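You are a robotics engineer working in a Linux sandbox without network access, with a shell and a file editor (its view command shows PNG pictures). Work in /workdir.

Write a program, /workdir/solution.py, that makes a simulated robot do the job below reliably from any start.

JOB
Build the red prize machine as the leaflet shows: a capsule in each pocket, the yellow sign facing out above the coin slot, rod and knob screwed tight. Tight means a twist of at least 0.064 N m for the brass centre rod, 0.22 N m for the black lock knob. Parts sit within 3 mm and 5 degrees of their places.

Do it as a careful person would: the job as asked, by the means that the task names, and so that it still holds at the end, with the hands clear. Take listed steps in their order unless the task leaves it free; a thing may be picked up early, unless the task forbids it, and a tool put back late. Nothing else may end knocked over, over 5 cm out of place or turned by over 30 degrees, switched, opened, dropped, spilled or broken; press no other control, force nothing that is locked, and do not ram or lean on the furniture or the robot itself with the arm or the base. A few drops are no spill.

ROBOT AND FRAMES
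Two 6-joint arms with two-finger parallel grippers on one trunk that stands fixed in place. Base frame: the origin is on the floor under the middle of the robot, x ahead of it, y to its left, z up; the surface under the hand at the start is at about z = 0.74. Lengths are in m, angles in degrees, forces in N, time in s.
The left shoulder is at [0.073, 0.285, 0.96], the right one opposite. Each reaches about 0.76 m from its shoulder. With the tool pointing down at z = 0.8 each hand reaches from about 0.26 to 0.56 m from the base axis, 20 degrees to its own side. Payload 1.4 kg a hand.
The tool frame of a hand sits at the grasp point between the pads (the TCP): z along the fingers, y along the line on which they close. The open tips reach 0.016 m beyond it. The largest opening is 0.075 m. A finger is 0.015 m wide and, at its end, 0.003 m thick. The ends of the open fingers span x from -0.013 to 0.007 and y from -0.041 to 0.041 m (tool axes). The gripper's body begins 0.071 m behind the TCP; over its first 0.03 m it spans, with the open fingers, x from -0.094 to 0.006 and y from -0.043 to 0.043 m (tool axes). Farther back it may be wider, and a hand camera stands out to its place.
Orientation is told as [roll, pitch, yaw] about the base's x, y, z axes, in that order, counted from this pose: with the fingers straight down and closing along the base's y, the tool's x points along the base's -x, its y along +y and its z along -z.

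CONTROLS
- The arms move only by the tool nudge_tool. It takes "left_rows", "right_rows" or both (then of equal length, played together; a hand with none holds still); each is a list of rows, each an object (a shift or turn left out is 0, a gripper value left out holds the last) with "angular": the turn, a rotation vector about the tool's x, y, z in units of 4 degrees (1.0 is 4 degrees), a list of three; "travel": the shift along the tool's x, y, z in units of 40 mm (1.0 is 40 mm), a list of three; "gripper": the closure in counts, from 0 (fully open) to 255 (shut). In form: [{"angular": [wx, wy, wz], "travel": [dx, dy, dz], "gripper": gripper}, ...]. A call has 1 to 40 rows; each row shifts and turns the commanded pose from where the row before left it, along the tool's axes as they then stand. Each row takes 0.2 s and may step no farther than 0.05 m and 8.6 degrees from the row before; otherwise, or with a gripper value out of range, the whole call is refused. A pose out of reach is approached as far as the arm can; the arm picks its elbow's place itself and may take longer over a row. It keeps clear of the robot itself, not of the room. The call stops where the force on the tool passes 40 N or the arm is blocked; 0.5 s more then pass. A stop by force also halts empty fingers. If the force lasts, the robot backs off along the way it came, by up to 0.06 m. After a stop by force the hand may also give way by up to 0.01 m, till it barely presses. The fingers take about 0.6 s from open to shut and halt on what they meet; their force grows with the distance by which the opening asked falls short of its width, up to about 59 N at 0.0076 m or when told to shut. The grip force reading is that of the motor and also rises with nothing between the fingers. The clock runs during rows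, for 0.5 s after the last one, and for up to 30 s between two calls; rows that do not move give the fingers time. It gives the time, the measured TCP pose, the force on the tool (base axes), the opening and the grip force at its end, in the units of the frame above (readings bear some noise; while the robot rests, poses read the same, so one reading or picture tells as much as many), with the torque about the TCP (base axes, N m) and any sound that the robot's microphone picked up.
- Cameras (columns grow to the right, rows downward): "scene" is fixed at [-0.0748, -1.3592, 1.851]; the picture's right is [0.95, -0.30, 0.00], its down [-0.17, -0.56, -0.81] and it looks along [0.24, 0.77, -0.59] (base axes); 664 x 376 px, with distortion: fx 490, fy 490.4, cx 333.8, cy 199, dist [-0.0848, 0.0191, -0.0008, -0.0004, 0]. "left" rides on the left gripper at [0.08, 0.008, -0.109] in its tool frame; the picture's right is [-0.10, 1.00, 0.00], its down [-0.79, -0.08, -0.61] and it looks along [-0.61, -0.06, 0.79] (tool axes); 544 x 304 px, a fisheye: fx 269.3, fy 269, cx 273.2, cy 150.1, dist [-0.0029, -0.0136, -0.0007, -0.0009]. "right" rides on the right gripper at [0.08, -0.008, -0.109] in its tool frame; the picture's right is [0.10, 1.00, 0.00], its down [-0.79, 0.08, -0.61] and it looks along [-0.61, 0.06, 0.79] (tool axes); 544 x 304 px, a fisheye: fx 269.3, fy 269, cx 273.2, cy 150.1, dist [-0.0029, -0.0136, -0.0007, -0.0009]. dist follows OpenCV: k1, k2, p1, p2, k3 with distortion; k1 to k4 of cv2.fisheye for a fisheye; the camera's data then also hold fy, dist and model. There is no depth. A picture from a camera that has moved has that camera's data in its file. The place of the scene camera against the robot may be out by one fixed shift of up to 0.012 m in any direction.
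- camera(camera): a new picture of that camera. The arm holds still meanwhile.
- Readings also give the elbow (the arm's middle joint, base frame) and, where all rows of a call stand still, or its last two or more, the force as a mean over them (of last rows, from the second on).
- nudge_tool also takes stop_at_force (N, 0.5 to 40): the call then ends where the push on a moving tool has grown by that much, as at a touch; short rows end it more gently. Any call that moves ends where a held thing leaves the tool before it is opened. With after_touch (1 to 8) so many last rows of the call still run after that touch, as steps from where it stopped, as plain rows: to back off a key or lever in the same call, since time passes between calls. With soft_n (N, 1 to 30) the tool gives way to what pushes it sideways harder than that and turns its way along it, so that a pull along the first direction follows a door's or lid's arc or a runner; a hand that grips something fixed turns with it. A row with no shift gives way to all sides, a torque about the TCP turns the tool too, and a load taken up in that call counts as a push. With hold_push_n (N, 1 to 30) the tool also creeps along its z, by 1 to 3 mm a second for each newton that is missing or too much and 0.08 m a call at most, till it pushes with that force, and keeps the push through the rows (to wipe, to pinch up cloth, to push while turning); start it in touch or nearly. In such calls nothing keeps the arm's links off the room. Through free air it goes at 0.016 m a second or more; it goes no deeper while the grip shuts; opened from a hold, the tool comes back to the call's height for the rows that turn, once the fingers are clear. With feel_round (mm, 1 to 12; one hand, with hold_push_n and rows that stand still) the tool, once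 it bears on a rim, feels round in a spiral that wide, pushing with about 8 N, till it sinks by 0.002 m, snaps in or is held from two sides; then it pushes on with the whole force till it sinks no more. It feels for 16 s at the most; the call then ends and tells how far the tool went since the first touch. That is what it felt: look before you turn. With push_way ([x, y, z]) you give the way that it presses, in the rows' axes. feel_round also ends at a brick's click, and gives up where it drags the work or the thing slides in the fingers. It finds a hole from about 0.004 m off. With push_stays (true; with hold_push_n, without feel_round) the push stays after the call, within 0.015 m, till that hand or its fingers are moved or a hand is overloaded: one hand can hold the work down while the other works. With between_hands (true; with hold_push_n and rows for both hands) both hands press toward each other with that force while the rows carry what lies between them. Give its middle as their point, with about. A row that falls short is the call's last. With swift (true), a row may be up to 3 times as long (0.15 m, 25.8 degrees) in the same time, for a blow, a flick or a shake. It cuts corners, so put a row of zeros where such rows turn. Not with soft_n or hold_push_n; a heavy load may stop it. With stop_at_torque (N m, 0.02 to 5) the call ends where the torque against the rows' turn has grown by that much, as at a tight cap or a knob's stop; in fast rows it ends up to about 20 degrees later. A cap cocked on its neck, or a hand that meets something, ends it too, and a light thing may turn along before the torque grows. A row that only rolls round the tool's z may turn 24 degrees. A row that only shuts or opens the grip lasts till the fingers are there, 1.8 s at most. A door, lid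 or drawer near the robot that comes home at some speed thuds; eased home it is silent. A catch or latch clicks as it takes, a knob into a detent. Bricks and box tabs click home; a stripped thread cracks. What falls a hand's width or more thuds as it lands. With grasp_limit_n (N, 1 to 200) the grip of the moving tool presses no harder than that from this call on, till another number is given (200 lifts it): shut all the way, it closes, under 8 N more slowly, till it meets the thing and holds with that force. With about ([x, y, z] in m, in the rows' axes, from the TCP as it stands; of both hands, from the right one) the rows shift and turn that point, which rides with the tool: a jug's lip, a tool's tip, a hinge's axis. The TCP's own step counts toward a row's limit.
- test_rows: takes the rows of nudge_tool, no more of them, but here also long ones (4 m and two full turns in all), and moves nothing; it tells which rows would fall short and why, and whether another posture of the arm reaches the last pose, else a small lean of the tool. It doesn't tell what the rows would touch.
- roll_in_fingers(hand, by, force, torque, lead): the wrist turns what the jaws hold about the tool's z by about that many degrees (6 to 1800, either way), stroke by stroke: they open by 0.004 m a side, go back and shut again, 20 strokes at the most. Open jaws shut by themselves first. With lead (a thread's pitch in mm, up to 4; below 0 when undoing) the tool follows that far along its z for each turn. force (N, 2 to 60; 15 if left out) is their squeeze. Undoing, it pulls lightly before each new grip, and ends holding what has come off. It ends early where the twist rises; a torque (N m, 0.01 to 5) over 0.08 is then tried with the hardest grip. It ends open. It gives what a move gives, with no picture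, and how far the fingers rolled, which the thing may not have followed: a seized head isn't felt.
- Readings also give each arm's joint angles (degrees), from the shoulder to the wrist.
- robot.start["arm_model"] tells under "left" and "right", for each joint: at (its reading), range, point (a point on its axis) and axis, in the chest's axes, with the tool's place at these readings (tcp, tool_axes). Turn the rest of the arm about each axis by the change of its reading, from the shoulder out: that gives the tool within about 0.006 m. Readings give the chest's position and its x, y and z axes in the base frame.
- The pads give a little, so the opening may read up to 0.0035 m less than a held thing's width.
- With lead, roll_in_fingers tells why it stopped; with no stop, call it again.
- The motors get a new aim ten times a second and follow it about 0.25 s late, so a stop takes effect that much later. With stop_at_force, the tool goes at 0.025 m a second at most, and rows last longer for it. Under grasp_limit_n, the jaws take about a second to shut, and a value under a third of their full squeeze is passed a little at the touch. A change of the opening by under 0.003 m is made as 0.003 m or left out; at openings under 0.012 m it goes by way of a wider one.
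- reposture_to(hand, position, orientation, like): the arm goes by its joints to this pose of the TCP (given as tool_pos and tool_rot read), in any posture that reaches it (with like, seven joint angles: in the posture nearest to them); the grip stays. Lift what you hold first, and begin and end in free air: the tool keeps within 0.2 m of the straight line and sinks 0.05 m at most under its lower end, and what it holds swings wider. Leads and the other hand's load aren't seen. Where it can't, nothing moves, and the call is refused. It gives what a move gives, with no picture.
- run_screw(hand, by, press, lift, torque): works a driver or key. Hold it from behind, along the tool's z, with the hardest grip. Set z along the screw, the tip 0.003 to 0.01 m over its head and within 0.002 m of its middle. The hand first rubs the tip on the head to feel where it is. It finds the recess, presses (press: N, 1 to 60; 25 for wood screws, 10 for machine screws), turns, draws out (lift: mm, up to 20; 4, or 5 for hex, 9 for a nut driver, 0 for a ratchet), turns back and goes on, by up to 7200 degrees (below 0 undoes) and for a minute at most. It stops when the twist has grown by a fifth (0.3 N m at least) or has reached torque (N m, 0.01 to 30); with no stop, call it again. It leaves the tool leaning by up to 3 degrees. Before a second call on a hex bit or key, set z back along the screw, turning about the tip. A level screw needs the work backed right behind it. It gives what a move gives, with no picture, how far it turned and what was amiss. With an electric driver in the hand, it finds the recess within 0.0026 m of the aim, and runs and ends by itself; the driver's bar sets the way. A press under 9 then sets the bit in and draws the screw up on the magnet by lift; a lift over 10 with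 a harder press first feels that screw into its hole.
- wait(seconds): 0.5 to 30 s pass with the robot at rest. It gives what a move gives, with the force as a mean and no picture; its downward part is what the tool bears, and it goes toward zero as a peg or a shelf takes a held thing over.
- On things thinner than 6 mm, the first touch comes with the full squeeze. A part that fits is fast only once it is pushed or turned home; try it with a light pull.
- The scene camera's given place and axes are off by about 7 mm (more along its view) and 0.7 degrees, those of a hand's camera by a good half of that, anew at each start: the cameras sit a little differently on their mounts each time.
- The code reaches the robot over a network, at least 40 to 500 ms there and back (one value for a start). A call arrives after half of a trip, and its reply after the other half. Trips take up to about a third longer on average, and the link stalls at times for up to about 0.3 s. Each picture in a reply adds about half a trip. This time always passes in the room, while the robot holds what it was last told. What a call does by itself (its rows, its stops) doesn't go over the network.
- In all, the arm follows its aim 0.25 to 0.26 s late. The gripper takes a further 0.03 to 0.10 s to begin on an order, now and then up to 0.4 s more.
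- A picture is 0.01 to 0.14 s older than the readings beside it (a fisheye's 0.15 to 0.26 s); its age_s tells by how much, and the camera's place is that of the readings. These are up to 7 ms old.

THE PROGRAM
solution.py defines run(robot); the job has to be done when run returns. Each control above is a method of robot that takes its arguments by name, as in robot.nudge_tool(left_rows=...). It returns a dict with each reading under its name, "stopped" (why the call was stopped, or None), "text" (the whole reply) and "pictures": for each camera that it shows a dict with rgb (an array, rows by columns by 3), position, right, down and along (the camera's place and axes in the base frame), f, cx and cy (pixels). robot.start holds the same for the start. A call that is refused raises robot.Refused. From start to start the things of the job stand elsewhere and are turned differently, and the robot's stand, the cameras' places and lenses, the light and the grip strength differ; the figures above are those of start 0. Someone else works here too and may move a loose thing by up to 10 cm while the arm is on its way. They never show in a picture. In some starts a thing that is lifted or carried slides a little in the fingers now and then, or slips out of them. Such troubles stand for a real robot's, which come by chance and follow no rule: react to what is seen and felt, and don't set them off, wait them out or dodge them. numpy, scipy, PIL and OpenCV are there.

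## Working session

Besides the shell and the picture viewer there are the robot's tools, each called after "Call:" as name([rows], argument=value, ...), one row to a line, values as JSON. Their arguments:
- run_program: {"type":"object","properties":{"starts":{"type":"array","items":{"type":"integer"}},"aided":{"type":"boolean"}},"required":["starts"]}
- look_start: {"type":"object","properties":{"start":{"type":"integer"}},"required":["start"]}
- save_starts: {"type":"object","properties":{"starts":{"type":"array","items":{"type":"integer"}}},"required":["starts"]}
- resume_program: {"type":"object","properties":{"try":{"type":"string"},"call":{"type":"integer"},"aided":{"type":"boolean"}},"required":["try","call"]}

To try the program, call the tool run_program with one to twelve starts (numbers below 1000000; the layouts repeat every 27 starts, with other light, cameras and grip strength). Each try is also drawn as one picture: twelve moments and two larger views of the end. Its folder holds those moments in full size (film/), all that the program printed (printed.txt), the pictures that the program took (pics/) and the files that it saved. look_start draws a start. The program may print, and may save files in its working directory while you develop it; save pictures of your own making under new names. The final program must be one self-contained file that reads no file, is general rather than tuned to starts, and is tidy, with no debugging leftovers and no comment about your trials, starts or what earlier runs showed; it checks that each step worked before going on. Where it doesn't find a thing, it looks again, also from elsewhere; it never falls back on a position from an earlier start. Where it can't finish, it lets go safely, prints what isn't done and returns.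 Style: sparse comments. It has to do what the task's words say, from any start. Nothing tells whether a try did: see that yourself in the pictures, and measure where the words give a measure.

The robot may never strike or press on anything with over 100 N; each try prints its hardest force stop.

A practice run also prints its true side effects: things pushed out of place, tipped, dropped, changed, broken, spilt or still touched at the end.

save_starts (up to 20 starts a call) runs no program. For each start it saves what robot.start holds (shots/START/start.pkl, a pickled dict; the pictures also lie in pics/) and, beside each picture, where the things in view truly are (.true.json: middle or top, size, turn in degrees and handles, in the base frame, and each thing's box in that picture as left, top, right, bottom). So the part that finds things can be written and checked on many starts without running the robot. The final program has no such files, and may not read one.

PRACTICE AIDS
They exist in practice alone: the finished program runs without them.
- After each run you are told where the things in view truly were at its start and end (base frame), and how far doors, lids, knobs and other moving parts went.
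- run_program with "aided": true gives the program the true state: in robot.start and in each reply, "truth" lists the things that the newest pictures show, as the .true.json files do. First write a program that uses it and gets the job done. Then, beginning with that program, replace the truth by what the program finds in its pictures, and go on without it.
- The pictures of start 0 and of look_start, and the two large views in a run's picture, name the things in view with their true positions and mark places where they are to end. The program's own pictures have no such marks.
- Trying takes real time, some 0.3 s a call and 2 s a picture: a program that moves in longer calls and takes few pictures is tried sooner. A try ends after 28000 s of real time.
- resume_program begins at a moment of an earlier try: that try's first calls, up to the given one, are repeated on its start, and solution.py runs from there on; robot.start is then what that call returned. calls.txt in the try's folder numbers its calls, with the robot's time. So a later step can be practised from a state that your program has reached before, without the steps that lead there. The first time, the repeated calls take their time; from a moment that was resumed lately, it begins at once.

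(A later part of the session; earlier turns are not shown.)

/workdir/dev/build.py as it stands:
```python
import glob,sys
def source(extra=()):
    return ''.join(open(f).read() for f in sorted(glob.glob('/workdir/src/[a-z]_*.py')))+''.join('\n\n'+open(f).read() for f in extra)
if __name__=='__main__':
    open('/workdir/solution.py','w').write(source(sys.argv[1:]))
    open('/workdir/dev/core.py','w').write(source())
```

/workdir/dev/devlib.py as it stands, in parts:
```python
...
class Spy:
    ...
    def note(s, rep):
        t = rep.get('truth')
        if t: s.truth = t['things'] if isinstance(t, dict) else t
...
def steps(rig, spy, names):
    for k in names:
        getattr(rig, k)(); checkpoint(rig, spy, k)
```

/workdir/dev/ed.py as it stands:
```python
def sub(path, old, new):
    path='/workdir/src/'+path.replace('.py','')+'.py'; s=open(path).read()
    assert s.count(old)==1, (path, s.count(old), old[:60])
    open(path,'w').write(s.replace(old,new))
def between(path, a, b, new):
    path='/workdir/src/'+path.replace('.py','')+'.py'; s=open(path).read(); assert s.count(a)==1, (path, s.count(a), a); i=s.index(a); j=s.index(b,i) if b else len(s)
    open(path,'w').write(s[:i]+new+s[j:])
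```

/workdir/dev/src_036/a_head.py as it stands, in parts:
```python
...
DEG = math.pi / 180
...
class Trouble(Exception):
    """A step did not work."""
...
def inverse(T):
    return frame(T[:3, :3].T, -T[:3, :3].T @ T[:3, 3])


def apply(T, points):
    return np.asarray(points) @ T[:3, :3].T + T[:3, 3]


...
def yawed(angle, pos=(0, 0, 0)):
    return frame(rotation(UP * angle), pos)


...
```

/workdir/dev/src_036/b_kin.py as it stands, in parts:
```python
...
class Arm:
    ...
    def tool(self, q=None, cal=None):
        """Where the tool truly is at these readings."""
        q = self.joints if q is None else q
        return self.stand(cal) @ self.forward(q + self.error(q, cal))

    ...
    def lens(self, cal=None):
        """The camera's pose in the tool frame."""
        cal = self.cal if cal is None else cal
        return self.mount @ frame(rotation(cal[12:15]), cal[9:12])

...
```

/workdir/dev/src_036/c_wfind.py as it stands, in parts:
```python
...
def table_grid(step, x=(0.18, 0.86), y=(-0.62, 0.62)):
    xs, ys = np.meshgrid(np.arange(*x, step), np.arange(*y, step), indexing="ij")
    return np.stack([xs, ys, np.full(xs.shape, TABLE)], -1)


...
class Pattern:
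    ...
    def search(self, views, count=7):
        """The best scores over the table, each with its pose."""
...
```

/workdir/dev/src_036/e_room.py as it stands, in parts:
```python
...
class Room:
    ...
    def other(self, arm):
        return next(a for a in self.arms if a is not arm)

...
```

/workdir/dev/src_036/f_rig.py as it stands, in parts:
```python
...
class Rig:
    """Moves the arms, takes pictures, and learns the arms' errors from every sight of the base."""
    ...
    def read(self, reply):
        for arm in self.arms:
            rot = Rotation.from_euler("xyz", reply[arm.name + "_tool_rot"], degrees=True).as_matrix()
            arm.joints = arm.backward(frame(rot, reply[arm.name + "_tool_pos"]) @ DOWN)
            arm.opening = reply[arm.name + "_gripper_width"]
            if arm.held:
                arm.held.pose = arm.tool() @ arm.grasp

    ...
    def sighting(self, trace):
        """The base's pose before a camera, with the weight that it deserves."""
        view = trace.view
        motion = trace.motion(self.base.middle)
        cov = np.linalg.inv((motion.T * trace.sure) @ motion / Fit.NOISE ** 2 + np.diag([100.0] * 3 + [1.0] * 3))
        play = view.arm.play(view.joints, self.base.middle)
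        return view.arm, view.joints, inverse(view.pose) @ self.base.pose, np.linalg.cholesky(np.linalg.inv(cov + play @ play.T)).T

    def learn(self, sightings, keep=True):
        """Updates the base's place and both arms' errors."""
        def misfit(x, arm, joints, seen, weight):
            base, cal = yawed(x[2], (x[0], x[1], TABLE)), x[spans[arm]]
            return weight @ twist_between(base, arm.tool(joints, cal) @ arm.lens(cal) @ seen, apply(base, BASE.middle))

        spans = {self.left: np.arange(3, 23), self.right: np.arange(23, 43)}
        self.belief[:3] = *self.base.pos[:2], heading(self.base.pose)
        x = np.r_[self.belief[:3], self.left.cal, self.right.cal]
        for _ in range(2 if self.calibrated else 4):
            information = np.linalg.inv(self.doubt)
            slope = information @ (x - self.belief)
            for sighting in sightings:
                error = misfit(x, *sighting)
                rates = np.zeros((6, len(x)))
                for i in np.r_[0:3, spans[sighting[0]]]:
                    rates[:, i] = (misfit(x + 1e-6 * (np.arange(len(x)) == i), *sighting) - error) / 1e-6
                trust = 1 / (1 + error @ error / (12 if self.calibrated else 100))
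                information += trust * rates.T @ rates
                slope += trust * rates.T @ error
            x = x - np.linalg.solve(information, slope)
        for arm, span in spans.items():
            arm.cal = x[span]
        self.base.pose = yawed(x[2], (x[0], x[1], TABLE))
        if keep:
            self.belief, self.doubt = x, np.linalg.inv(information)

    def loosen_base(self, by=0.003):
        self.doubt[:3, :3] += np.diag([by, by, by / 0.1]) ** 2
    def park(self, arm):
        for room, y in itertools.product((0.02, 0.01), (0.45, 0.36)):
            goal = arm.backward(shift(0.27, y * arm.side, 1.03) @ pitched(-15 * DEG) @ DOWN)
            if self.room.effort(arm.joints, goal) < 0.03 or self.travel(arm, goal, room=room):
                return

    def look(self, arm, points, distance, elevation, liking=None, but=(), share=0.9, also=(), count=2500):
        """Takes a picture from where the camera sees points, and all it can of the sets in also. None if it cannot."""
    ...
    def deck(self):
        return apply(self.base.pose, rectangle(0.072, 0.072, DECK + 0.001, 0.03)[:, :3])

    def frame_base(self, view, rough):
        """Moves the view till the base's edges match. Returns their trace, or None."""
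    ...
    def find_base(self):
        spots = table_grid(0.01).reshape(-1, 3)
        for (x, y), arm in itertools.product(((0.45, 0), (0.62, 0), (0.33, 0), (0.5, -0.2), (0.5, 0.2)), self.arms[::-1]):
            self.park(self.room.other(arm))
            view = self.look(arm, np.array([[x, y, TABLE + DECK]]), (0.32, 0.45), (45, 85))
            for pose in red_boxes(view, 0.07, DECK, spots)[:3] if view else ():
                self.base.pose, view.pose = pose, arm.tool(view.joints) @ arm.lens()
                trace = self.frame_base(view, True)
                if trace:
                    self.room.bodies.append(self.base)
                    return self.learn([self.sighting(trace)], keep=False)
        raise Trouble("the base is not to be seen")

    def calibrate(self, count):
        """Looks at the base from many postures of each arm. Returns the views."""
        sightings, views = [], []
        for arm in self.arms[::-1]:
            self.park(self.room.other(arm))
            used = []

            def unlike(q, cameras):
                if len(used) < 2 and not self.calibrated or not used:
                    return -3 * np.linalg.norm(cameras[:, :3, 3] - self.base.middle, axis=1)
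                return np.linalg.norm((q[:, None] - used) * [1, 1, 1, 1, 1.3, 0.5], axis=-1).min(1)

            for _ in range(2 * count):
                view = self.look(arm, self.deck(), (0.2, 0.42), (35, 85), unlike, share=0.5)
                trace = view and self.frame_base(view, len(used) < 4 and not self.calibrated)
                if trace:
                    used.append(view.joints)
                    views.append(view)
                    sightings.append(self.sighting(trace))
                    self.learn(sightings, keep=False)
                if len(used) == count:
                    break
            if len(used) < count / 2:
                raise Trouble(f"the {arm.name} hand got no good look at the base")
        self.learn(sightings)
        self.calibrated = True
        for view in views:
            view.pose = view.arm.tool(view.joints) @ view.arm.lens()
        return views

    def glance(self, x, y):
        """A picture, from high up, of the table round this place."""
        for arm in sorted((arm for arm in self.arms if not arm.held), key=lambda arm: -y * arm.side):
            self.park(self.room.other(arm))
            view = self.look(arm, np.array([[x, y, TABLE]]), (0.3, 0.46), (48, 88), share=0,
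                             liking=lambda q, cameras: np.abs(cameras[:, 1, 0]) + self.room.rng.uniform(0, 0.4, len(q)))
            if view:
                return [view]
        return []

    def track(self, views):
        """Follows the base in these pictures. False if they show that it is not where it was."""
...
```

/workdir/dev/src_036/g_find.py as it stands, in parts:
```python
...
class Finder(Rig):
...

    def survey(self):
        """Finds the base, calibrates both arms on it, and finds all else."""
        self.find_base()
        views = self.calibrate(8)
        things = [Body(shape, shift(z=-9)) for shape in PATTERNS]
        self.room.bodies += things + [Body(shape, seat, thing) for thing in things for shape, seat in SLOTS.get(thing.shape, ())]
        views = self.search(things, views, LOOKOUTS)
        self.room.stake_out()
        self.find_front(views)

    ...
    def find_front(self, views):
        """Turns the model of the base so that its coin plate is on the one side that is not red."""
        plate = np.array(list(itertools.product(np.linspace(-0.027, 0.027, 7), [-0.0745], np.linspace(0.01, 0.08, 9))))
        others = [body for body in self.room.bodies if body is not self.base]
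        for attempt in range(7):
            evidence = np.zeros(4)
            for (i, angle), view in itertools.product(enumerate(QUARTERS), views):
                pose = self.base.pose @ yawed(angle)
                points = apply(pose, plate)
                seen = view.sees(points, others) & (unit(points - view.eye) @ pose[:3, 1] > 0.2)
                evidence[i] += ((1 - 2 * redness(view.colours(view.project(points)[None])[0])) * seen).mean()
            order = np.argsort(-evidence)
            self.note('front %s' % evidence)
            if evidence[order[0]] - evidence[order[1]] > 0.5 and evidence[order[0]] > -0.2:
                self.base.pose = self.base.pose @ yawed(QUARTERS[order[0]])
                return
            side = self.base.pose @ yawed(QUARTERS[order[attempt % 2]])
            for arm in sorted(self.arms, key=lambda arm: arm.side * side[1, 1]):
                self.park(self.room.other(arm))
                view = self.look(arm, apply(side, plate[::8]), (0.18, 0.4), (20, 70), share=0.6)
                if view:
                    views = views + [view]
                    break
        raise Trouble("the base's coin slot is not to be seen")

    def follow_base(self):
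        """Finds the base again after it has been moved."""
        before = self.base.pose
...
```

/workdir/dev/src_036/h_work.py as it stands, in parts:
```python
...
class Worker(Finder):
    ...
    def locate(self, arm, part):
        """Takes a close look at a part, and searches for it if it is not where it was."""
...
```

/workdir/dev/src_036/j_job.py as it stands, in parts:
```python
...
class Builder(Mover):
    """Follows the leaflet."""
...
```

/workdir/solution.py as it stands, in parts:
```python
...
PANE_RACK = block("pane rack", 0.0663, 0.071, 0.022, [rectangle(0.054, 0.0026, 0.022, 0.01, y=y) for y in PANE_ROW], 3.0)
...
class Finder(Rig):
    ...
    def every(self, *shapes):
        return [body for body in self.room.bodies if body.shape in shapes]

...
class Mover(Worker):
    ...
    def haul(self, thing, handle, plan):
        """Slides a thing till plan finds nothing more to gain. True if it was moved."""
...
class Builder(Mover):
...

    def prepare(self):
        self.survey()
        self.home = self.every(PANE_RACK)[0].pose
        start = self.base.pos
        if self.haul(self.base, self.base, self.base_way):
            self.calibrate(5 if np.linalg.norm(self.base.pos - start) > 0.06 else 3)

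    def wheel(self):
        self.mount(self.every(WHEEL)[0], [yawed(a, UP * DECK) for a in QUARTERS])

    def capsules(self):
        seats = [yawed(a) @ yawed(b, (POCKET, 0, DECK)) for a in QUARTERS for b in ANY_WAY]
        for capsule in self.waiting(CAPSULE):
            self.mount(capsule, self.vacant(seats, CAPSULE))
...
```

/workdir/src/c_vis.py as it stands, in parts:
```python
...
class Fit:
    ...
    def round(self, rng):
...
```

View /tmp/a.png

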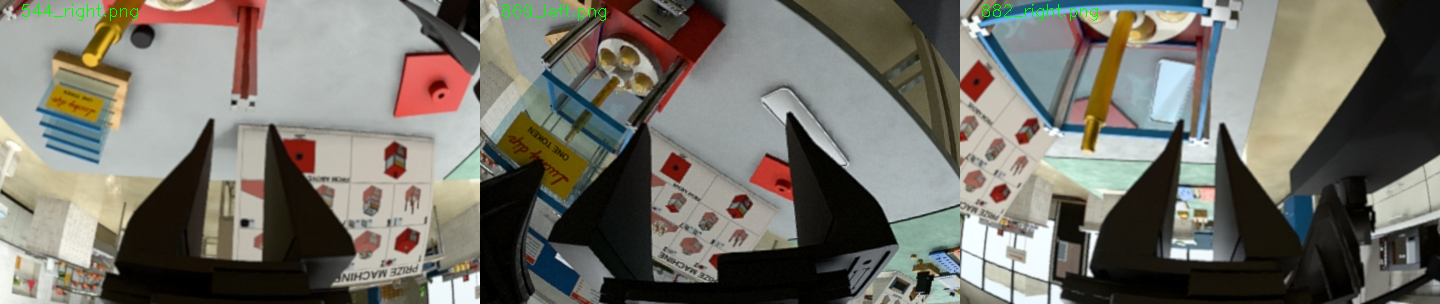

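View /tmp/end.png

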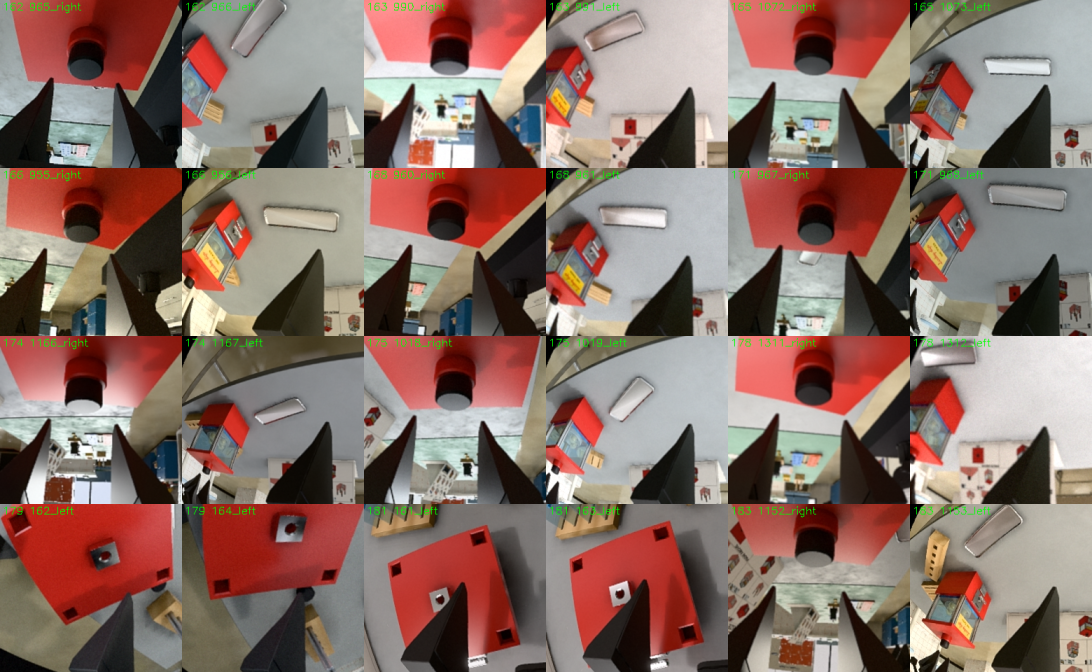

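```bash
cd /workdir && python3 - <<'EOF'
exec(open('/workdir/dev/ed.py').read())
s = open('/workdir/src/f_rig.py').read()
a, b = s.index('    def calibrate(self, count):'), s.index('    def glance(self, x, y):')
s = s[:a] + '''    def sight_base(self, arm, count, sightings):
        """Adds sightings of the base from that many more postures of the arm. False if it is missed again and again."""
        def unlike(q, cameras):
            if known < 2 and not self.calibrated or not used:
                return -3 * np.linalg.norm(cameras[:, :3, 3] - self.base.middle, axis=1) + misses * self.room.rng.uniform(0, 0.2, len(q))
            return np.linalg.norm((q[:, None] - used) * [1, 1, 1, 1, 1.3, 0.5], axis=-1).min(1)

        self.park(self.room.other(arm))
        used = [view.joints for view in sightings if view.arm is arm]
        for known in range(len(used), len(used) + count):
            for misses in range(4):
                view = self.look(arm, self.deck(), (0.2, 0.42), (35, 85), unlike, share=0.5)
                used += [view.joints] if view else []
                trace = view and self.frame_base(view, known < 4 and not self.calibrated)
                if trace:
                    sightings[view] = self.sighting(trace)
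                    self.learn(sightings.values(), keep=False)
                    break
                self.note('missed base')
            else:
                return False
        return True

''' + s[b:]
open('/workdir/src/f_rig.py', 'w').write(s)
sub('f_rig', '''        """Updates the base's place and both arms' errors."""''', '''        """Updates the base's place and both arms' errors. Returns each sighting's squared misfit, in sigmas."""''')
sub('f_rig', '''            self.belief, self.doubt = x, np.linalg.inv(information)
''', '''            self.belief, self.doubt = x, np.linalg.inv(information)
        return [(misfit(x, *sighting) ** 2).sum() for sighting in sightings]
''')
sub('f_rig', '''        spots = table_grid(0.01).reshape(-1, 3)
        for (x, y), arm in''', '''        spots, self.room.bodies = table_grid(0.01).reshape(-1, 3), []
        for (x, y), arm in''')
sub('f_rig', '''                    return self.learn([self.sighting(trace)], keep=False)
''', '''                    self.learn([self.sighting(trace)], keep=False)
                    return
''')
sub('g_find', '''    def survey(self):
''', '''    def calibrate(self, count):
        """Looks at the base from many postures of each arm, and over again if it has not stayed put. Returns the views."""
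        for limit in (40, 60, 150, np.inf):
            sightings = {}
            if all(self.sight_base(arm, more, sightings) for arm, more in ((self.right, count), (self.left, count), (self.right, 1))):
                self.note('misfits %s' % np.round(self.learn(sightings.values(), keep=False)).astype(int))
                if max(self.learn(sightings.values(), keep=False)) < limit:
                    break
            self.learn([], keep=False)
            self.follow_base() if self.calibrated else self.find_base()
        else:
            raise Trouble("the hands get no good look at the base")
        self.learn(sightings.values())
        self.calibrated = True
        for view in sightings:
            view.pose = view.arm.tool(view.joints) @ view.arm.lens()
        return list(sightings)

    def survey(self):
''')
sub('g_find', '''        for attempt in range(7):
            evidence = np.zeros(4)
''', '''        views = [view for view in views if self.frame_base(view, False)]
        for attempt in range(9):
            evidence = np.zeros(4)
''')
sub('g_find', '''                view = self.look(arm, apply(side, plate[::8]), (0.18, 0.4), (20, 70), share=0.6)
                if view:
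                    views = views + [view]
                    break
''', '''                view = self.look(arm, apply(side, plate[::8]), (0.18, 0.4), (20, 70), share=0.6)
                if view:
                    views.append(view)
                    if not self.track([view]):
                        views.clear()
                        self.follow_base()
                    break
''')
EOF
cat > dev/y2.py <<'EOF'
@guarded
def run(robot):
    spy = Spy(robot); rig = Builder(spy)
    rng = np.random.default_rng(int(abs(robot.start['pictures']['scene']['position'][0]) * 1e5))
    K, a, r = int(rng.integers(1, 22)), rng.uniform(0, 6.28), rng.uniform(0.012, 0.09)
    L = yawed(rng.uniform(-12, 12) * DEG * r / 0.06, (r * math.cos(a), r * math.sin(a), 0))
    print('pretended move at look', K, 'by %.3f' % r)
    count, orig = [0], Rig.frame_base
    def fake(self, view, rough):
        count[0] += 1
        if count[0] > K or K > 17: return orig(self, view, rough)
        if self.room.bodies: self.base.pose = self.base.pose @ inverse(L)
        trace = orig(self, view, rough)
        self.base.pose = self.base.pose @ L
        return trace
    Rig.frame_base = fake
    steps(rig, spy, ['survey'])
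    for arm in rig.arms: rig.locate(arm, rig.base)
    rig.calibrate(3)
    print('done', spy.n)
EOF
python3 dev/build.py dev/devlib.py dev/y2.py && python3 -c "import solution"; grep -h "front" runs/035_*/log.txt
```

```text
#50 front [ 0.  -3.2 -6.1 -4.8]
#50 front [ 0.   -5.34  5.01 -3.63]
#52 front [-3.93 -0.21  2.49 -3.03]
#49 front [-2.    0.    4.71 -5.02]
#56 front [ 0.02 -0.71 -6.24 -5.42]
#54 front [ 0.   -2.81  8.04 -3.86]
#50 front [ 0.    1.8  -8.53 -4.77]
#50 front [ 0.   -4.2  -9.77 -5.88]
#65 front [-4.79  0.   -5.54 -9.33]
#56 front [-0.03 -4.28 -4.11  2.71]
#56 front [ -1.49   0.    -2.75 -13.58]
#50 front [ 0.    3.36 -7.73 -3.94]
```

Call:
run_program(starts=[189,190,191,192,193,194,195,196], aided=true)

```text
start 189: the program ran to its end; ended at 337 s after 131 calls; force stops 0; side effects: none; picture: runs/038_start189/film.png
truly, at the start (base frame, m): prize machine base middle [0.36, -0.057, 0.791], turned -20.0 degrees; pocket wheel middle [0.53, 0.053, 0.758], turned -73.0 degrees; yellow capsule middle [0.265, 0.257, 0.76], turned -61.0 degrees; yellow capsule middle [0.288, 0.216, 0.76], turned -61.0 degrees; yellow capsule middle [0.311, 0.175, 0.76], turned -61.0 degrees; yellow capsule middle [0.334, 0.134, 0.76], turned -61.0 degrees; corner post middle [0.311, -0.196, 0.807], turned -90.0 degrees; corner post middle [0.311, -0.232, 0.807], turned -90.0 degrees; corner post middle [0.311, -0.268, 0.807], turned -90.0 degrees; corner post middle [0.311, -0.304, 0.807], turned -90.0 degrees; sign pane middle [0.523, -0.191, 0.795], turned -118.0 degrees; plain pane middle [0.554, -0.208, 0.795], turned -118.0 degrees; plain pane middle [0.586, -0.225, 0.795], turned -118.0 degrees; plain pane middle [0.618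, -0.242, 0.795], turned -118.0 degrees; prize machine lid middle [0.504, 0.358, 0.754], turned -21.0 degrees; brass centre rod middle [0.311, -0.34, 0.811], turned -90.0 degrees
truly, at the end (base frame, m): prize machine base middle [0.36, -0.057, 0.791], turned -20.0 degrees; pocket wheel middle [0.53, 0.053, 0.758], turned -73.0 degrees; yellow capsule middle [0.265, 0.257, 0.76], turned -61.0 degrees; yellow capsule middle [0.288, 0.216, 0.76], turned -61.0 degrees; yellow capsule middle [0.311, 0.175, 0.76], turned -61.0 degrees; yellow capsule middle [0.334, 0.134, 0.76], turned -61.0 degrees; corner post middle [0.311, -0.196, 0.807], turned -90.0 degrees; corner post middle [0.311, -0.232, 0.807], turned -90.0 degrees; corner post middle [0.311, -0.268, 0.807], turned -90.0 degrees; corner post middle [0.311, -0.304, 0.807], turned -90.0 degrees; sign pane middle [0.523, -0.191, 0.795], turned -118.0 degrees; plain pane middle [0.554, -0.208, 0.795], turned -118.0 degrees; plain pane middle [0.586, -0.225, 0.795], turned -118.0 degrees; plain pane middle [0.618, -0.242, 0.795], turned -118.0 degrees; prize machine lid middle [0.504, 0.358, 0.754], turned -21.0 degrees; brass centre rod middle [0.311, -0.34, 0.811], turned -90.0 degrees
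done 131

start 190: the program ran to its end; ended at 357 s after 128 calls; force stops 0; side effects: none; picture: runs/038_start190/film.png
truly, at the start (base frame, m): prize machine base middle [0.391, -0.11, 0.791], turned 49.0 degrees; pocket wheel middle [0.505, 0.151, 0.758], turned 2.0 degrees; yellow capsule middle [0.323, 0.197, 0.76], turned -85.0 degrees; yellow capsule middle [0.327, 0.15, 0.76], turned -85.0 degrees; yellow capsule middle [0.331, 0.103, 0.76], turned -85.0 degrees; yellow capsule middle [0.336, 0.056, 0.76], turned -85.0 degrees; corner post middle [0.384, -0.274, 0.807], turned -94.0 degrees; corner post middle [0.382, -0.31, 0.807], turned -94.0 degrees; corner post middle [0.379, -0.346, 0.807], turned -94.0 degrees; corner post middle [0.377, -0.382, 0.807], turned -94.0 degrees; sign pane middle [0.56, -0.207, 0.795], turned -117.0 degrees; plain pane middle [0.592, -0.224, 0.795], turned -117.0 degrees; plain pane middle [0.624, -0.24, 0.795], turned -117.0 degrees; plain pane middle [0.657, -0.256, 0.795], turned -117.0 degrees; prize machine lid middle [0.576, 0.305, 0.754], turned -172.0 degrees; brass centre rod middle [0.374, -0.417, 0.811], turned -94.0 degrees
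truly, at the end (base frame, m): prize machine base middle [0.391, -0.11, 0.791], turned 49.0 degrees; pocket wheel middle [0.505, 0.151, 0.758], turned 2.0 degrees; yellow capsule middle [0.323, 0.197, 0.76], turned -85.0 degrees; yellow capsule middle [0.327, 0.15, 0.76], turned -85.0 degrees; yellow capsule middle [0.331, 0.103, 0.76], turned -85.0 degrees; yellow capsule middle [0.336, 0.056, 0.76], turned -85.0 degrees; corner post middle [0.384, -0.274, 0.807], turned -94.0 degrees; corner post middle [0.382, -0.31, 0.807], turned -94.0 degrees; corner post middle [0.379, -0.346, 0.807], turned -94.0 degrees; corner post middle [0.377, -0.382, 0.807], turned -94.0 degrees; sign pane middle [0.56, -0.207, 0.795], turned -117.0 degrees; plain pane middle [0.592, -0.224, 0.795], turned -117.0 degrees; plain pane middle [0.624, -0.24, 0.795], turned -117.0 degrees; plain pane middle [0.657, -0.256, 0.795], turned -117.0 degrees; prize machine lid middle [0.576, 0.305, 0.754], turned -172.0 degrees; brass centre rod middle [0.374, -0.417, 0.811], turned -94.0 degrees
done 128

start 191: the program ran to its end; ended at 211 s after 81 calls; force stops 0; side effects: none; picture: runs/038_start191/film.png
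truly, at the start (base frame, m): prize machine base middle [0.442, -0.053, 0.791], turned 57.0 degrees; pocket wheel middle [0.571, 0.172, 0.758], turned -122.0 degrees; yellow capsule middle [0.429, 0.267, 0.76], turned -90.0 degrees; yellow capsule middle [0.429, 0.22, 0.76], turned -90.0 degrees; yellow capsule middle [0.429, 0.173, 0.76], turned -90.0 degrees; yellow capsule middle [0.429, 0.126, 0.76], turned -90.0 degrees; corner post middle [0.421, -0.246, 0.807], turned -76.0 degrees; corner post middle [0.43, -0.281, 0.807], turned -76.0 degrees; corner post middle [0.439, -0.316, 0.807], turned -76.0 degrees; corner post middle [0.448, -0.351, 0.807], turned -76.0 degrees; sign pane middle [0.611, -0.263, 0.795], turned -69.0 degrees; plain pane middle [0.645, -0.251, 0.795], turned -69.0 degrees; plain pane middle [0.678, -0.238, 0.795], turned -69.0 degrees; plain pane middle [0.712, -0.225, 0.795], turned -69.0 degrees; prize machine lid middle [0.61, 0.367, 0.754], turned 116.0 degrees; brass centre rod middle [0.457, -0.386, 0.811], turned -76.0 degrees
truly, at the end (base frame, m): prize machine base middle [0.442, -0.053, 0.791], turned 57.0 degrees; pocket wheel middle [0.571, 0.172, 0.758], turned -122.0 degrees; yellow capsule middle [0.429, 0.267, 0.76], turned -90.0 degrees; yellow capsule middle [0.429, 0.22, 0.76], turned -90.0 degrees; yellow capsule middle [0.429, 0.173, 0.76], turned -90.0 degrees; yellow capsule middle [0.429, 0.126, 0.76], turned -90.0 degrees; corner post middle [0.421, -0.246, 0.807], turned -76.0 degrees; corner post middle [0.43, -0.281, 0.807], turned -76.0 degrees; corner post middle [0.439, -0.316, 0.807], turned -76.0 degrees; corner post middle [0.448, -0.351, 0.807], turned -76.0 degrees; sign pane middle [0.611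, -0.263, 0.795], turned -69.0 degrees; plain pane middle [0.645, -0.251, 0.795], turned -69.0 degrees; plain pane middle [0.678, -0.238, 0.795], turned -69.0 degrees; plain pane middle [0.712, -0.225, 0.795], turned -69.0 degrees; prize machine lid middle [0.61, 0.367, 0.754], turned 116.0 degrees; brass centre rod middle [0.457, -0.386, 0.811], turned -76.0 degrees
done 81

start 192: the program ran to its end; ended at 213 s after 81 calls; force stops 0; side effects: none; picture: runs/038_start192/film.png
truly, at the start (base frame, m): prize machine base middle [0.403, -0.092, 0.791], turned -97.0 degrees; pocket wheel middle [0.621, 0.01, 0.758], turned -91.0 degrees; yellow capsule middle [0.456, 0.256, 0.76], turned -106.0 degrees; yellow capsule middle [0.443, 0.211, 0.76], turned -106.0 degrees; yellow capsule middle [0.43, 0.166, 0.76], turned -106.0 degrees; yellow capsule middle [0.417, 0.12, 0.76], turned -106.0 degrees; corner post middle [0.418, -0.243, 0.807], turned -92.0 degrees; corner post middle [0.417, -0.279, 0.807], turned -92.0 degrees; corner post middle [0.416, -0.315, 0.807], turned -92.0 degrees; corner post middle [0.415, -0.351, 0.807], turned -92.0 degrees; sign pane middle [0.6, -0.289, 0.795], turned -119.0 degrees; plain pane middle [0.631, -0.306, 0.795], turned -119.0 degrees; plain pane middle [0.663, -0.324, 0.795], turned -119.0 degrees; plain pane middle [0.694, -0.342, 0.795], turned -119.0 degrees; prize machine lid middle [0.611, 0.262, 0.754], turned 15.0 degrees; brass centre rod middle [0.413, -0.387, 0.811], turned -92.0 degrees
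truly, at the end (base frame, m): prize machine base middle [0.403, -0.092, 0.791], turned -97.0 degrees; pocket wheel middle [0.621, 0.01, 0.758], turned -91.0 degrees; yellow capsule middle [0.456, 0.256, 0.76], turned -106.0 degrees; yellow capsule middle [0.443, 0.211, 0.76], turned -106.0 degrees; yellow capsule middle [0.43, 0.166, 0.76], turned -106.0 degrees; yellow capsule middle [0.417, 0.12, 0.76], turned -106.0 degrees; corner post middle [0.418, -0.243, 0.807], turned -92.0 degrees; corner post middle [0.417, -0.279, 0.807], turned -92.0 degrees; corner post middle [0.416, -0.315, 0.807], turned -92.0 degrees; corner post middle [0.415, -0.351, 0.807], turned -92.0 degrees; sign pane middle [0.6, -0.289, 0.795], turned -119.0 degrees; plain pane middle [0.631, -0.306, 0.795], turned -119.0 degrees; plain pane middle [0.663, -0.324, 0.795], turned -119.0 degrees; plain pane middle [0.694, -0.342, 0.795], turned -119.0 degrees; prize machine lid middle [0.611, 0.262, 0.754], turned 15.0 degrees; brass centre rod middle [0.413, -0.387, 0.811], turned -92.0 degrees
done 81

start 193: the program ran to its end; ended at 226 s after 85 calls; force stops 0; side effects: none; picture: runs/038_start193/film.png
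truly, at the start (base frame, m): prize machine base middle [0.341, 0.001, 0.791], turned 174.0 degrees; pocket wheel middle [0.578, 0.12, 0.758], turned -56.0 degrees; yellow capsule middle [0.414, 0.301, 0.76], turned -109.0 degrees; yellow capsule middle [0.399, 0.257, 0.76], turned -109.0 degrees; yellow capsule middle [0.383, 0.212, 0.76], turned -109.0 degrees; yellow capsule middle [0.367, 0.168, 0.76], turned -109.0 degrees; corner post middle [0.323, -0.167, 0.807], turned -65.0 degrees; corner post middle [0.338, -0.199, 0.807], turned -65.0 degrees; corner post middle [0.353, -0.232, 0.807], turned -65.0 degrees; corner post middle [0.368, -0.265, 0.807], turned -65.0 degrees; sign pane middle [0.492, -0.233, 0.795], turned -94.0 degrees; plain pane middle [0.528, -0.236, 0.795], turned -94.0 degrees; plain pane middle [0.564, -0.239, 0.795], turned -94.0 degrees; plain pane middle [0.6, -0.242, 0.795], turned -94.0 degrees; prize machine lid middle [0.542, 0.45, 0.754], turned -27.0 degrees; brass centre rod middle [0.383, -0.297, 0.811], turned -65.0 degrees
truly, at the end (base frame, m): prize machine base middle [0.41, -0.012, 0.791], turned 174.0 degrees; pocket wheel middle [0.578, 0.12, 0.758], turned -56.0 degrees; yellow capsule middle [0.414, 0.301, 0.76], turned -109.0 degrees; yellow capsule middle [0.399, 0.257, 0.76], turned -109.0 degrees; yellow capsule middle [0.383, 0.212, 0.76], turned -109.0 degrees; yellow capsule middle [0.367, 0.168, 0.76], turned -109.0 degrees; corner post middle [0.323, -0.167, 0.807], turned -65.0 degrees; corner post middle [0.338, -0.199, 0.807], turned -65.0 degrees; corner post middle [0.353, -0.232, 0.807], turned -65.0 degrees; corner post middle [0.368, -0.265, 0.807], turned -65.0 degrees; sign pane middle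 [0.492, -0.233, 0.795], turned -94.0 degrees; plain pane middle [0.528, -0.236, 0.795], turned -94.0 degrees; plain pane middle [0.564, -0.239, 0.795], turned -94.0 degrees; plain pane middle [0.6, -0.242, 0.795], turned -94.0 degrees; prize machine lid middle [0.542, 0.45, 0.754], turned -27.0 degrees; brass centre rod middle [0.383, -0.297, 0.811], turned -65.0 degrees
done 85

start 194: the program ran to its end; ended at 201 s after 76 calls; force stops 0; side effects: none; picture: runs/038_start194/film.png
truly, at the start (base frame, m): prize machine base middle [0.598, -0.115, 0.791], turned 72.0 degrees; pocket wheel middle [0.38, -0.095, 0.758], turned 18.0 degrees; yellow capsule middle [0.471, 0.166, 0.76], turned -77.0 degrees; yellow capsule middle [0.482, 0.12, 0.76], turned -77.0 degrees; yellow capsule middle [0.492, 0.074, 0.76], turned -77.0 degrees; yellow capsule middle [0.503, 0.029, 0.76], turned -77.0 degrees; corner post middle [0.427, -0.203, 0.807], turned -98.0 degrees; corner post middle [0.423, -0.239, 0.807], turned -98.0 degrees; corner post middle [0.418, -0.274, 0.807], turned -98.0 degrees; corner post middle [0.413, -0.31, 0.807], turned -98.0 degrees; sign pane middle [0.626, -0.354, 0.795], turned -82.0 degrees; plain pane middle [0.662, -0.35, 0.795], turned -82.0 degrees; plain pane middle [0.697, -0.345, 0.795], turned -82.0 degrees; plain pane middle [0.733, -0.34, 0.795], turned -82.0 degrees; prize machine lid middle [0.627, 0.1, 0.754], turned 179.0 degrees; brass centre rod middle [0.408, -0.346, 0.811], turned -98.0 degrees
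truly, at the end (base frame, m): prize machine base middle [0.598, -0.115, 0.791], turned 72.0 degrees; pocket wheel middle [0.38, -0.095, 0.758], turned 18.0 degrees; yellow capsule middle [0.471, 0.166, 0.76], turned -77.0 degrees; yellow capsule middle [0.482, 0.12, 0.76], turned -77.0 degrees; yellow capsule middle [0.492, 0.074, 0.76], turned -77.0 degrees; yellow capsule middle [0.503, 0.029, 0.76], turned -77.0 degrees; corner post middle [0.427, -0.203, 0.807], turned -98.0 degrees; corner post middle [0.423, -0.239, 0.807], turned -98.0 degrees; corner post middle [0.418, -0.274, 0.807], turned -98.0 degrees; corner post middle [0.413, -0.31, 0.807], turned -98.0 degrees; sign pane middle [0.626, -0.354, 0.795], turned -82.0 degrees; plain pane middle [0.662, -0.35, 0.795], turned -82.0 degrees; plain pane middle [0.697, -0.345, 0.795], turned -82.0 degrees; plain pane middle [0.733, -0.34, 0.795], turned -82.0 degrees; prize machine lid middle [0.627, 0.1, 0.754], turned 179.0 degrees; brass centre rod middle [0.408, -0.346, 0.811], turned -98.0 degrees
done 76

start 195: the program ran to its end; ended at 297 s after 114 calls; force stops 0; side effects: none; picture: runs/038_start195/film.png
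truly, at the start (base frame, m): prize machine base middle [0.427, -0.046, 0.791], turned -175.0 degrees; pocket wheel middle [0.598, -0.034, 0.758], turned -171.0 degrees; yellow capsule middle [0.372, 0.234, 0.76], turned -110.0 degrees; yellow capsule middle [0.356, 0.189, 0.76], turned -110.0 degrees; yellow capsule middle [0.339, 0.145, 0.76], turned -110.0 degrees; yellow capsule middle [0.323, 0.101, 0.76], turned -110.0 degrees; corner post middle [0.324, -0.203, 0.807], turned -56.0 degrees; corner post middle [0.344, -0.233, 0.807], turned -56.0 degrees; corner post middle [0.364, -0.263, 0.807], turned -56.0 degrees; corner post middle [0.385, -0.293, 0.807], turned -56.0 degrees; sign pane middle [0.61, -0.222, 0.795], turned -116.0 degrees; plain pane middle [0.642, -0.238, 0.795], turned -116.0 degrees; plain pane middle [0.674, -0.254, 0.795], turned -116.0 degrees; plain pane middle [0.706, -0.27, 0.795], turned -116.0 degrees; prize machine lid middle [0.548, 0.36, 0.754], turned 140.0 degrees; brass centre rod middle [0.405, -0.323, 0.811], turned -56.0 degrees
truly, at the end (base frame, m): prize machine base middle [0.427, -0.046, 0.791], turned -175.0 degrees; pocket wheel middle [0.598, -0.034, 0.758], turned -171.0 degrees; yellow capsule middle [0.372, 0.234, 0.76], turned -110.0 degrees; yellow capsule middle [0.356, 0.189, 0.76], turned -110.0 degrees; yellow capsule middle [0.339, 0.145, 0.76], turned -110.0 degrees; yellow capsule middle [0.323, 0.101, 0.76], turned -110.0 degrees; corner post middle [0.324, -0.203, 0.807], turned -56.0 degrees; corner post middle [0.344, -0.233, 0.807], turned -56.0 degrees; corner post middle [0.364, -0.263, 0.807], turned -56.0 degrees; corner post middle [0.385, -0.293, 0.807], turned -56.0 degrees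; sign pane middle [0.61, -0.222, 0.795], turned -116.0 degrees; plain pane middle [0.642, -0.238, 0.795], turned -116.0 degrees; plain pane middle [0.674, -0.254, 0.795], turned -116.0 degrees; plain pane middle [0.706, -0.27, 0.795], turned -116.0 degrees; prize machine lid middle [0.548, 0.36, 0.754], turned 140.0 degrees; brass centre rod middle [0.405, -0.323, 0.811], turned -56.0 degrees
done 114

start 196: the program ran to its end; ended at 370 s after 120 calls; force stops 0; side effects: none; picture: runs/038_start196/film.png
truly, at the start (base frame, m): prize machine base middle [0.438, 0.042, 0.791], turned -172.0 degrees; pocket wheel middle [0.661, 0.088, 0.758], turned -82.0 degrees; yellow capsule middle [0.465, 0.349, 0.76], turned -110.0 degrees; yellow capsule middle [0.45, 0.304, 0.76], turned -110.0 degrees; yellow capsule middle [0.434, 0.26, 0.76], turned -110.0 degrees; yellow capsule middle [0.418, 0.216, 0.76], turned -110.0 degrees; corner post middle [0.356, -0.106, 0.807], turned -91.0 degrees; corner post middle [0.355, -0.142, 0.807], turned -91.0 degrees; corner post middle [0.354, -0.178, 0.807], turned -91.0 degrees; corner post middle [0.354, -0.214, 0.807], turned -91.0 degrees; sign pane middle [0.47, -0.144, 0.795], turned -117.0 degrees; plain pane middle [0.502, -0.161, 0.795], turned -117.0 degrees; plain pane middle [0.534, -0.177, 0.795], turned -117.0 degrees; plain pane middle [0.566, -0.194, 0.795], turned -117.0 degrees; prize machine lid middle [0.613, 0.34, 0.754], turned 161.0 degrees; brass centre rod middle [0.353, -0.25, 0.811], turned -91.0 degrees
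truly, at the end (base frame, m): prize machine base middle [0.438, 0.042, 0.791], turned -172.0 degrees; pocket wheel middle [0.661, 0.088, 0.758], turned -82.0 degrees; yellow capsule middle [0.465, 0.349, 0.76], turned -110.0 degrees; yellow capsule middle [0.45, 0.304, 0.76], turned -110.0 degrees; yellow capsule middle [0.434, 0.26, 0.76], turned -110.0 degrees; yellow capsule middle [0.418, 0.216, 0.76], turned -110.0 degrees; corner post middle [0.356, -0.106, 0.807], turned -91.0 degrees; corner post middle [0.355, -0.142, 0.807], turned -91.0 degrees; corner post middle [0.354, -0.178, 0.807], turned -91.0 degrees; corner post middle [0.354, -0.214, 0.807], turned -91.0 degrees; sign pane middle [0.47, -0.144, 0.795], turned -117.0 degrees; plain pane middle [0.502, -0.161, 0.795], turned -117.0 degrees; plain pane middle [0.534, -0.177, 0.795], turned -117.0 degrees; plain pane middle [0.566, -0.194, 0.795], turned -117.0 degrees; prize machine lid middle [0.613, 0.34, 0.754], turned 161.0 degrees; brass centre rod middle [0.353, -0.25, 0.811], turned -91.0 degrees
done 120
```

```bash
cd /workdir; for d in runs/038_*; do echo "== $d"; grep -v "spot\|^\[ck" $d/log.txt | cut -c1-150; done
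```

```text
== runs/038_start189
pretended move at look 17 by 0.060
#39 missed base
#41 missed base
#43 missed base
#45 missed base
#53 missed base
#55 missed base
#57 missed base
#95 misfits [2 1 1 2 2 1 1 3 2 1 1 2 0 3 1 1 3]
#109 front [-0.05 -3.42 -7.86  3.02]
#112 confirm base 0.91/183 err 0.0 0.0 0.0 tilt 0
#115 confirm base 0.90/151 err 0.0 0.0 0.0 tilt 0
#131 misfits [3 1 5 3 4 3 4]
done 131
== runs/038_start190
pretended move at look 12 by 0.087
#45 missed base
#47 missed base
#49 missed base
#51 missed base
#90 misfits [ 4  8  5  4  1  1  2  5  4  1 11  3  1  3  3  1  1]
#104 front [ 0.08 -0.22 -6.15 -5.52]
#105 front [ 0.08 -0.22 -6.15 -5.52]
#107 front [ 0.08 -1.   -6.41 -5.5 ]
#109 confirm base 0.89/170 err 0.0 -0.0 0.0 tilt 0
#112 confirm base 0.88/148 err 0.0 0.0 0.0 tilt 0
#128 misfits [1 5 4 7 0 1 2]
done 128
== runs/038_start191
pretended move at look 2 by 0.087
#5 missed base
#44 misfits [3 1 1 1 2 2 0 1 2 1 1 3 1 2 2 0 3]
#58 front [ 1.83 -2.94 -6.36 -4.32]
#61 confirm base 0.94/184 err -0.0 0.0 0.0 tilt 0
#64 confirm base 0.89/170 err 0.0 0.0 0.0 tilt 0
#81 misfits [3 1 2 2 1 5 6]
done 81
== runs/038_start192
pretended move at look 18 by 0.084
#28 missed base
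#43 misfits [2 2 1 1 2 0 0 1 2 2 4 4 1 8 1 2 1]
#57 front [ 0.   -6.49  6.5  -3.99]
#60 confirm base 0.89/185 err 0.0 0.0 0.0 tilt 0
#63 confirm base 0.89/169 err 0.0 -0.0 0.0 tilt 0
#81 misfits [1 2 1 3 8 4 1]
done 81
== runs/038_start193
pretended move at look 20 by 0.013
#5 missed base
#43 misfits [1 0 1 3 1 1 1 2 1 1 1 0 2 1 2 2 0]
#57 front [ 0.    4.   -4.53 -4.16]
#60 confirm base 0.28/53 err 0.0 0.0 0.0 tilt 0
#63 base base 0.33/109 err 0.0 -0.0 0.0 tilt 0
#63 base base 0.98/298 err -0.0 -0.0 0.0 tilt 0
#66 confirm base 0.87/157 err -0.0 0.0 0.0 tilt 0
#69 confirm base 0.90/171 err -0.0 -0.0 0.0 tilt 0
#85 misfits [1 1 1 1 2 2 2]
done 85
== runs/038_start194
pretended move at look 19 by 0.066
#39 misfits [5 6 1 2 1 1 2 1 1 1 1 1 1 2 3 1 1]
#53 front [  0.    -5.84 -14.64  -5.39]
#56 confirm base 0.93/162 err -0.0 -0.0 0.0 tilt 0
#59 confirm base 0.85/188 err 0.0 0.0 0.0 tilt 0
#76 misfits [2 2 2 4 2 3 2]
done 76
== runs/038_start195
pretended move at look 14 by 0.050
#33 missed base
#35 missed base
#37 missed base
#39 missed base
#78 misfits [1 1 0 1 1 2 2 1 0 1 0 0 0 3 1 3 2]
#92 front [ 0.    5.22 -7.12 -4.89]
#95 confirm base 0.90/126 err 0.0 0.0 0.0 tilt 0
#98 confirm base 0.88/161 err 0.0 0.0 0.0 tilt 0
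#114 misfits [8 1 0 1 1 3 5]
done 114
== runs/038_start196
pretended move at look 16 by 0.043
#36 missed base
#38 missed base
#40 missed base
#42 missed base
#82 misfits [1 3 1 3 0 0 1 3 1 1 1 3 1 2 0 1 2]
#96 front [-4.38  0.    3.81 -6.59]
#99 confirm base 0.88/183 err 0.0 -0.0 0.0 tilt 0
#102 confirm base 0.93/148 err 0.0 -0.0 0.0 tilt 0
#120 misfits [2 4 1 2 2 0 0]
done 120
```

```bash
cd /workdir && python3 - <<'EOF'
import glob, re
n = 0
for f in sorted(glob.glob('runs/0[23]*/log.txt')):
    if int(f[5:8]) not in (27, 28, 31, 32, 34, 35): continue
    n += 1; stage = 'start'; ev = []
    for l in open(f):
        if l.startswith('[ck'): stage = l.split()[1]
        if re.search('lost base|slipped|not under|missed|left the', l): ev.append(f'after {stage}: ' + re.sub(r'trouble the |nudge_tool |of the fingers', '', l.strip())[:50])
    if ev: print(f[5:-8], '; '.join(ev[:4]))
print(n)
EOF
```

```text
027_start10 after start: #107 base is not under the hand
027_start8 after capsules: #623 heard: thud, thud | stopped in row 21 (right ; after capsules: raise Trouble(f"the {part.name} slipped out "); after capsules: <run_path>.Trouble: the rod slipped out 
028_start10 after start: #92 stopped in row 4 (right hand): the held thing ; after start: #115 stopped in row 4 (left hand): the held thing ; after start: #125 base is not under the hand; after start: #159 stopped in row 1 (left hand): the held thing 
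028_start12 after capsules: #592 rod is not under the hand
028_start26 after start: #76 base is not under the hand
028_start5 after lid: #961 fingers missed the knob; after lid: #975 knob is not under the hand
028_start8 after posts: #1059 fingers missed the sign pane; after posts: #1079 fingers missed the sign pane
031_start62 after start: #122 stopped in row 1 (left hand): the held thing ; after posts: #642 sign pane is not under the hand; after posts: #647 sign pane is not under the hand; after posts: #652 sign pane is not under the hand
031_start64 after posts: #732 sign pane is not under the hand; after posts: #739 sign pane is not under the hand; after posts: #744 sign pane is not under the hand; after posts: #750 sign pane is not under the hand
031_start66 after posts: #623 sign pane is not under the hand; after posts: #628 sign pane is not under the hand; after posts: #633 sign pane is not under the hand; after posts: #638 sign pane is not under the hand
031_start68 after start: #72 fingers missed the base; after rod: #935 post is not under the hand
031_start69 after posts: #573 sign pane is not under the hand; after posts: #582 sign pane is not under the hand; after posts: #589 sign pane is not under the hand; after posts: #599 sign pane is not under the hand
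031_start70 after start: #84 stopped in row 4 (right hand): the held thing 
031_start72 after posts: #772 pane is not under the hand; after posts: #788 fingers missed the pane; after posts: #795 pane is not under the hand; after posts: #809 pane is not under the hand
031_start76 after posts: #721 fingers missed the sign pane
031_start80 after start: #123 stopped in row 1 (left hand): the held thing 
032_start77 after start: #73 stopped in row 2 (left hand): the held thing l; after wheel: #154 capsule is not under the hand
032_start78 after start: #83 stopped in row 2 (left hand): the held thing l
032_start79 after start: #88 stopped in row 1 (right hand): the held thing 
032_start84 after lid: #937 stopped in row 8 (right hand): the held thing
032_start93 after posts: #887 sign pane is not under the hand; after posts: #895 sign pane is not under the hand; after posts: #902 sign pane is not under the hand; after posts: #909 sign pane is not under the hand
034_start108 after lid: #767 stopped in row 5 (right hand): the held thing; after lid: #768 knob slipped out 
035_start112 after panes: #647 heard: thud | stopped in row 15 (left hand): ; after panes: #648 lid slipped out 
035_start152 after posts: #586 fingers missed the sign pane
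72
```

```bash
cd /workdir && python3 - <<'EOF'
exec(open('/workdir/dev/ed.py').read())
sub('j_job', '''    def prepare(self):
        self.survey()
        self.home = self.every(PANE_RACK)[0].pose
        start = self.base.pos
        if self.haul(self.base, self.base, self.base_way):
            self.calibrate(5 if np.linalg.norm(self.base.pos - start) > 0.06 else 3)
''', '''    def prepare(self):
        """Finds the kit and slides the base to a good place, again if it does not stay there."""
        self.survey()
        self.home = self.every(PANE_RACK)[0].pose
        for _ in range(3):
            start = self.base.pos
            moved = self.haul(self.base, self.base, self.base_way)
            site = self.base.pos
            if moved:
                self.calibrate(5 if np.linalg.norm(site - start) > 0.06 else 3)
            if np.linalg.norm(self.base.pos - site) < 0.015:
                return
''')
sub('g_find', '(40, 60, 150, np.inf)', '(30, 60, 150, np.inf)')
EOF
python3 dev/final.py && python3 -c "import solution" && cp solution.py dev/final_039.py && rm -rf dev/src_039 && cp -r src dev/src_039
```

```text
once: ['GREY', 'SHADOW'] attrs never read: set()
unused in contour {'eye'}
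unused in crosswise {'q'}
2338 lines; longest 139
```

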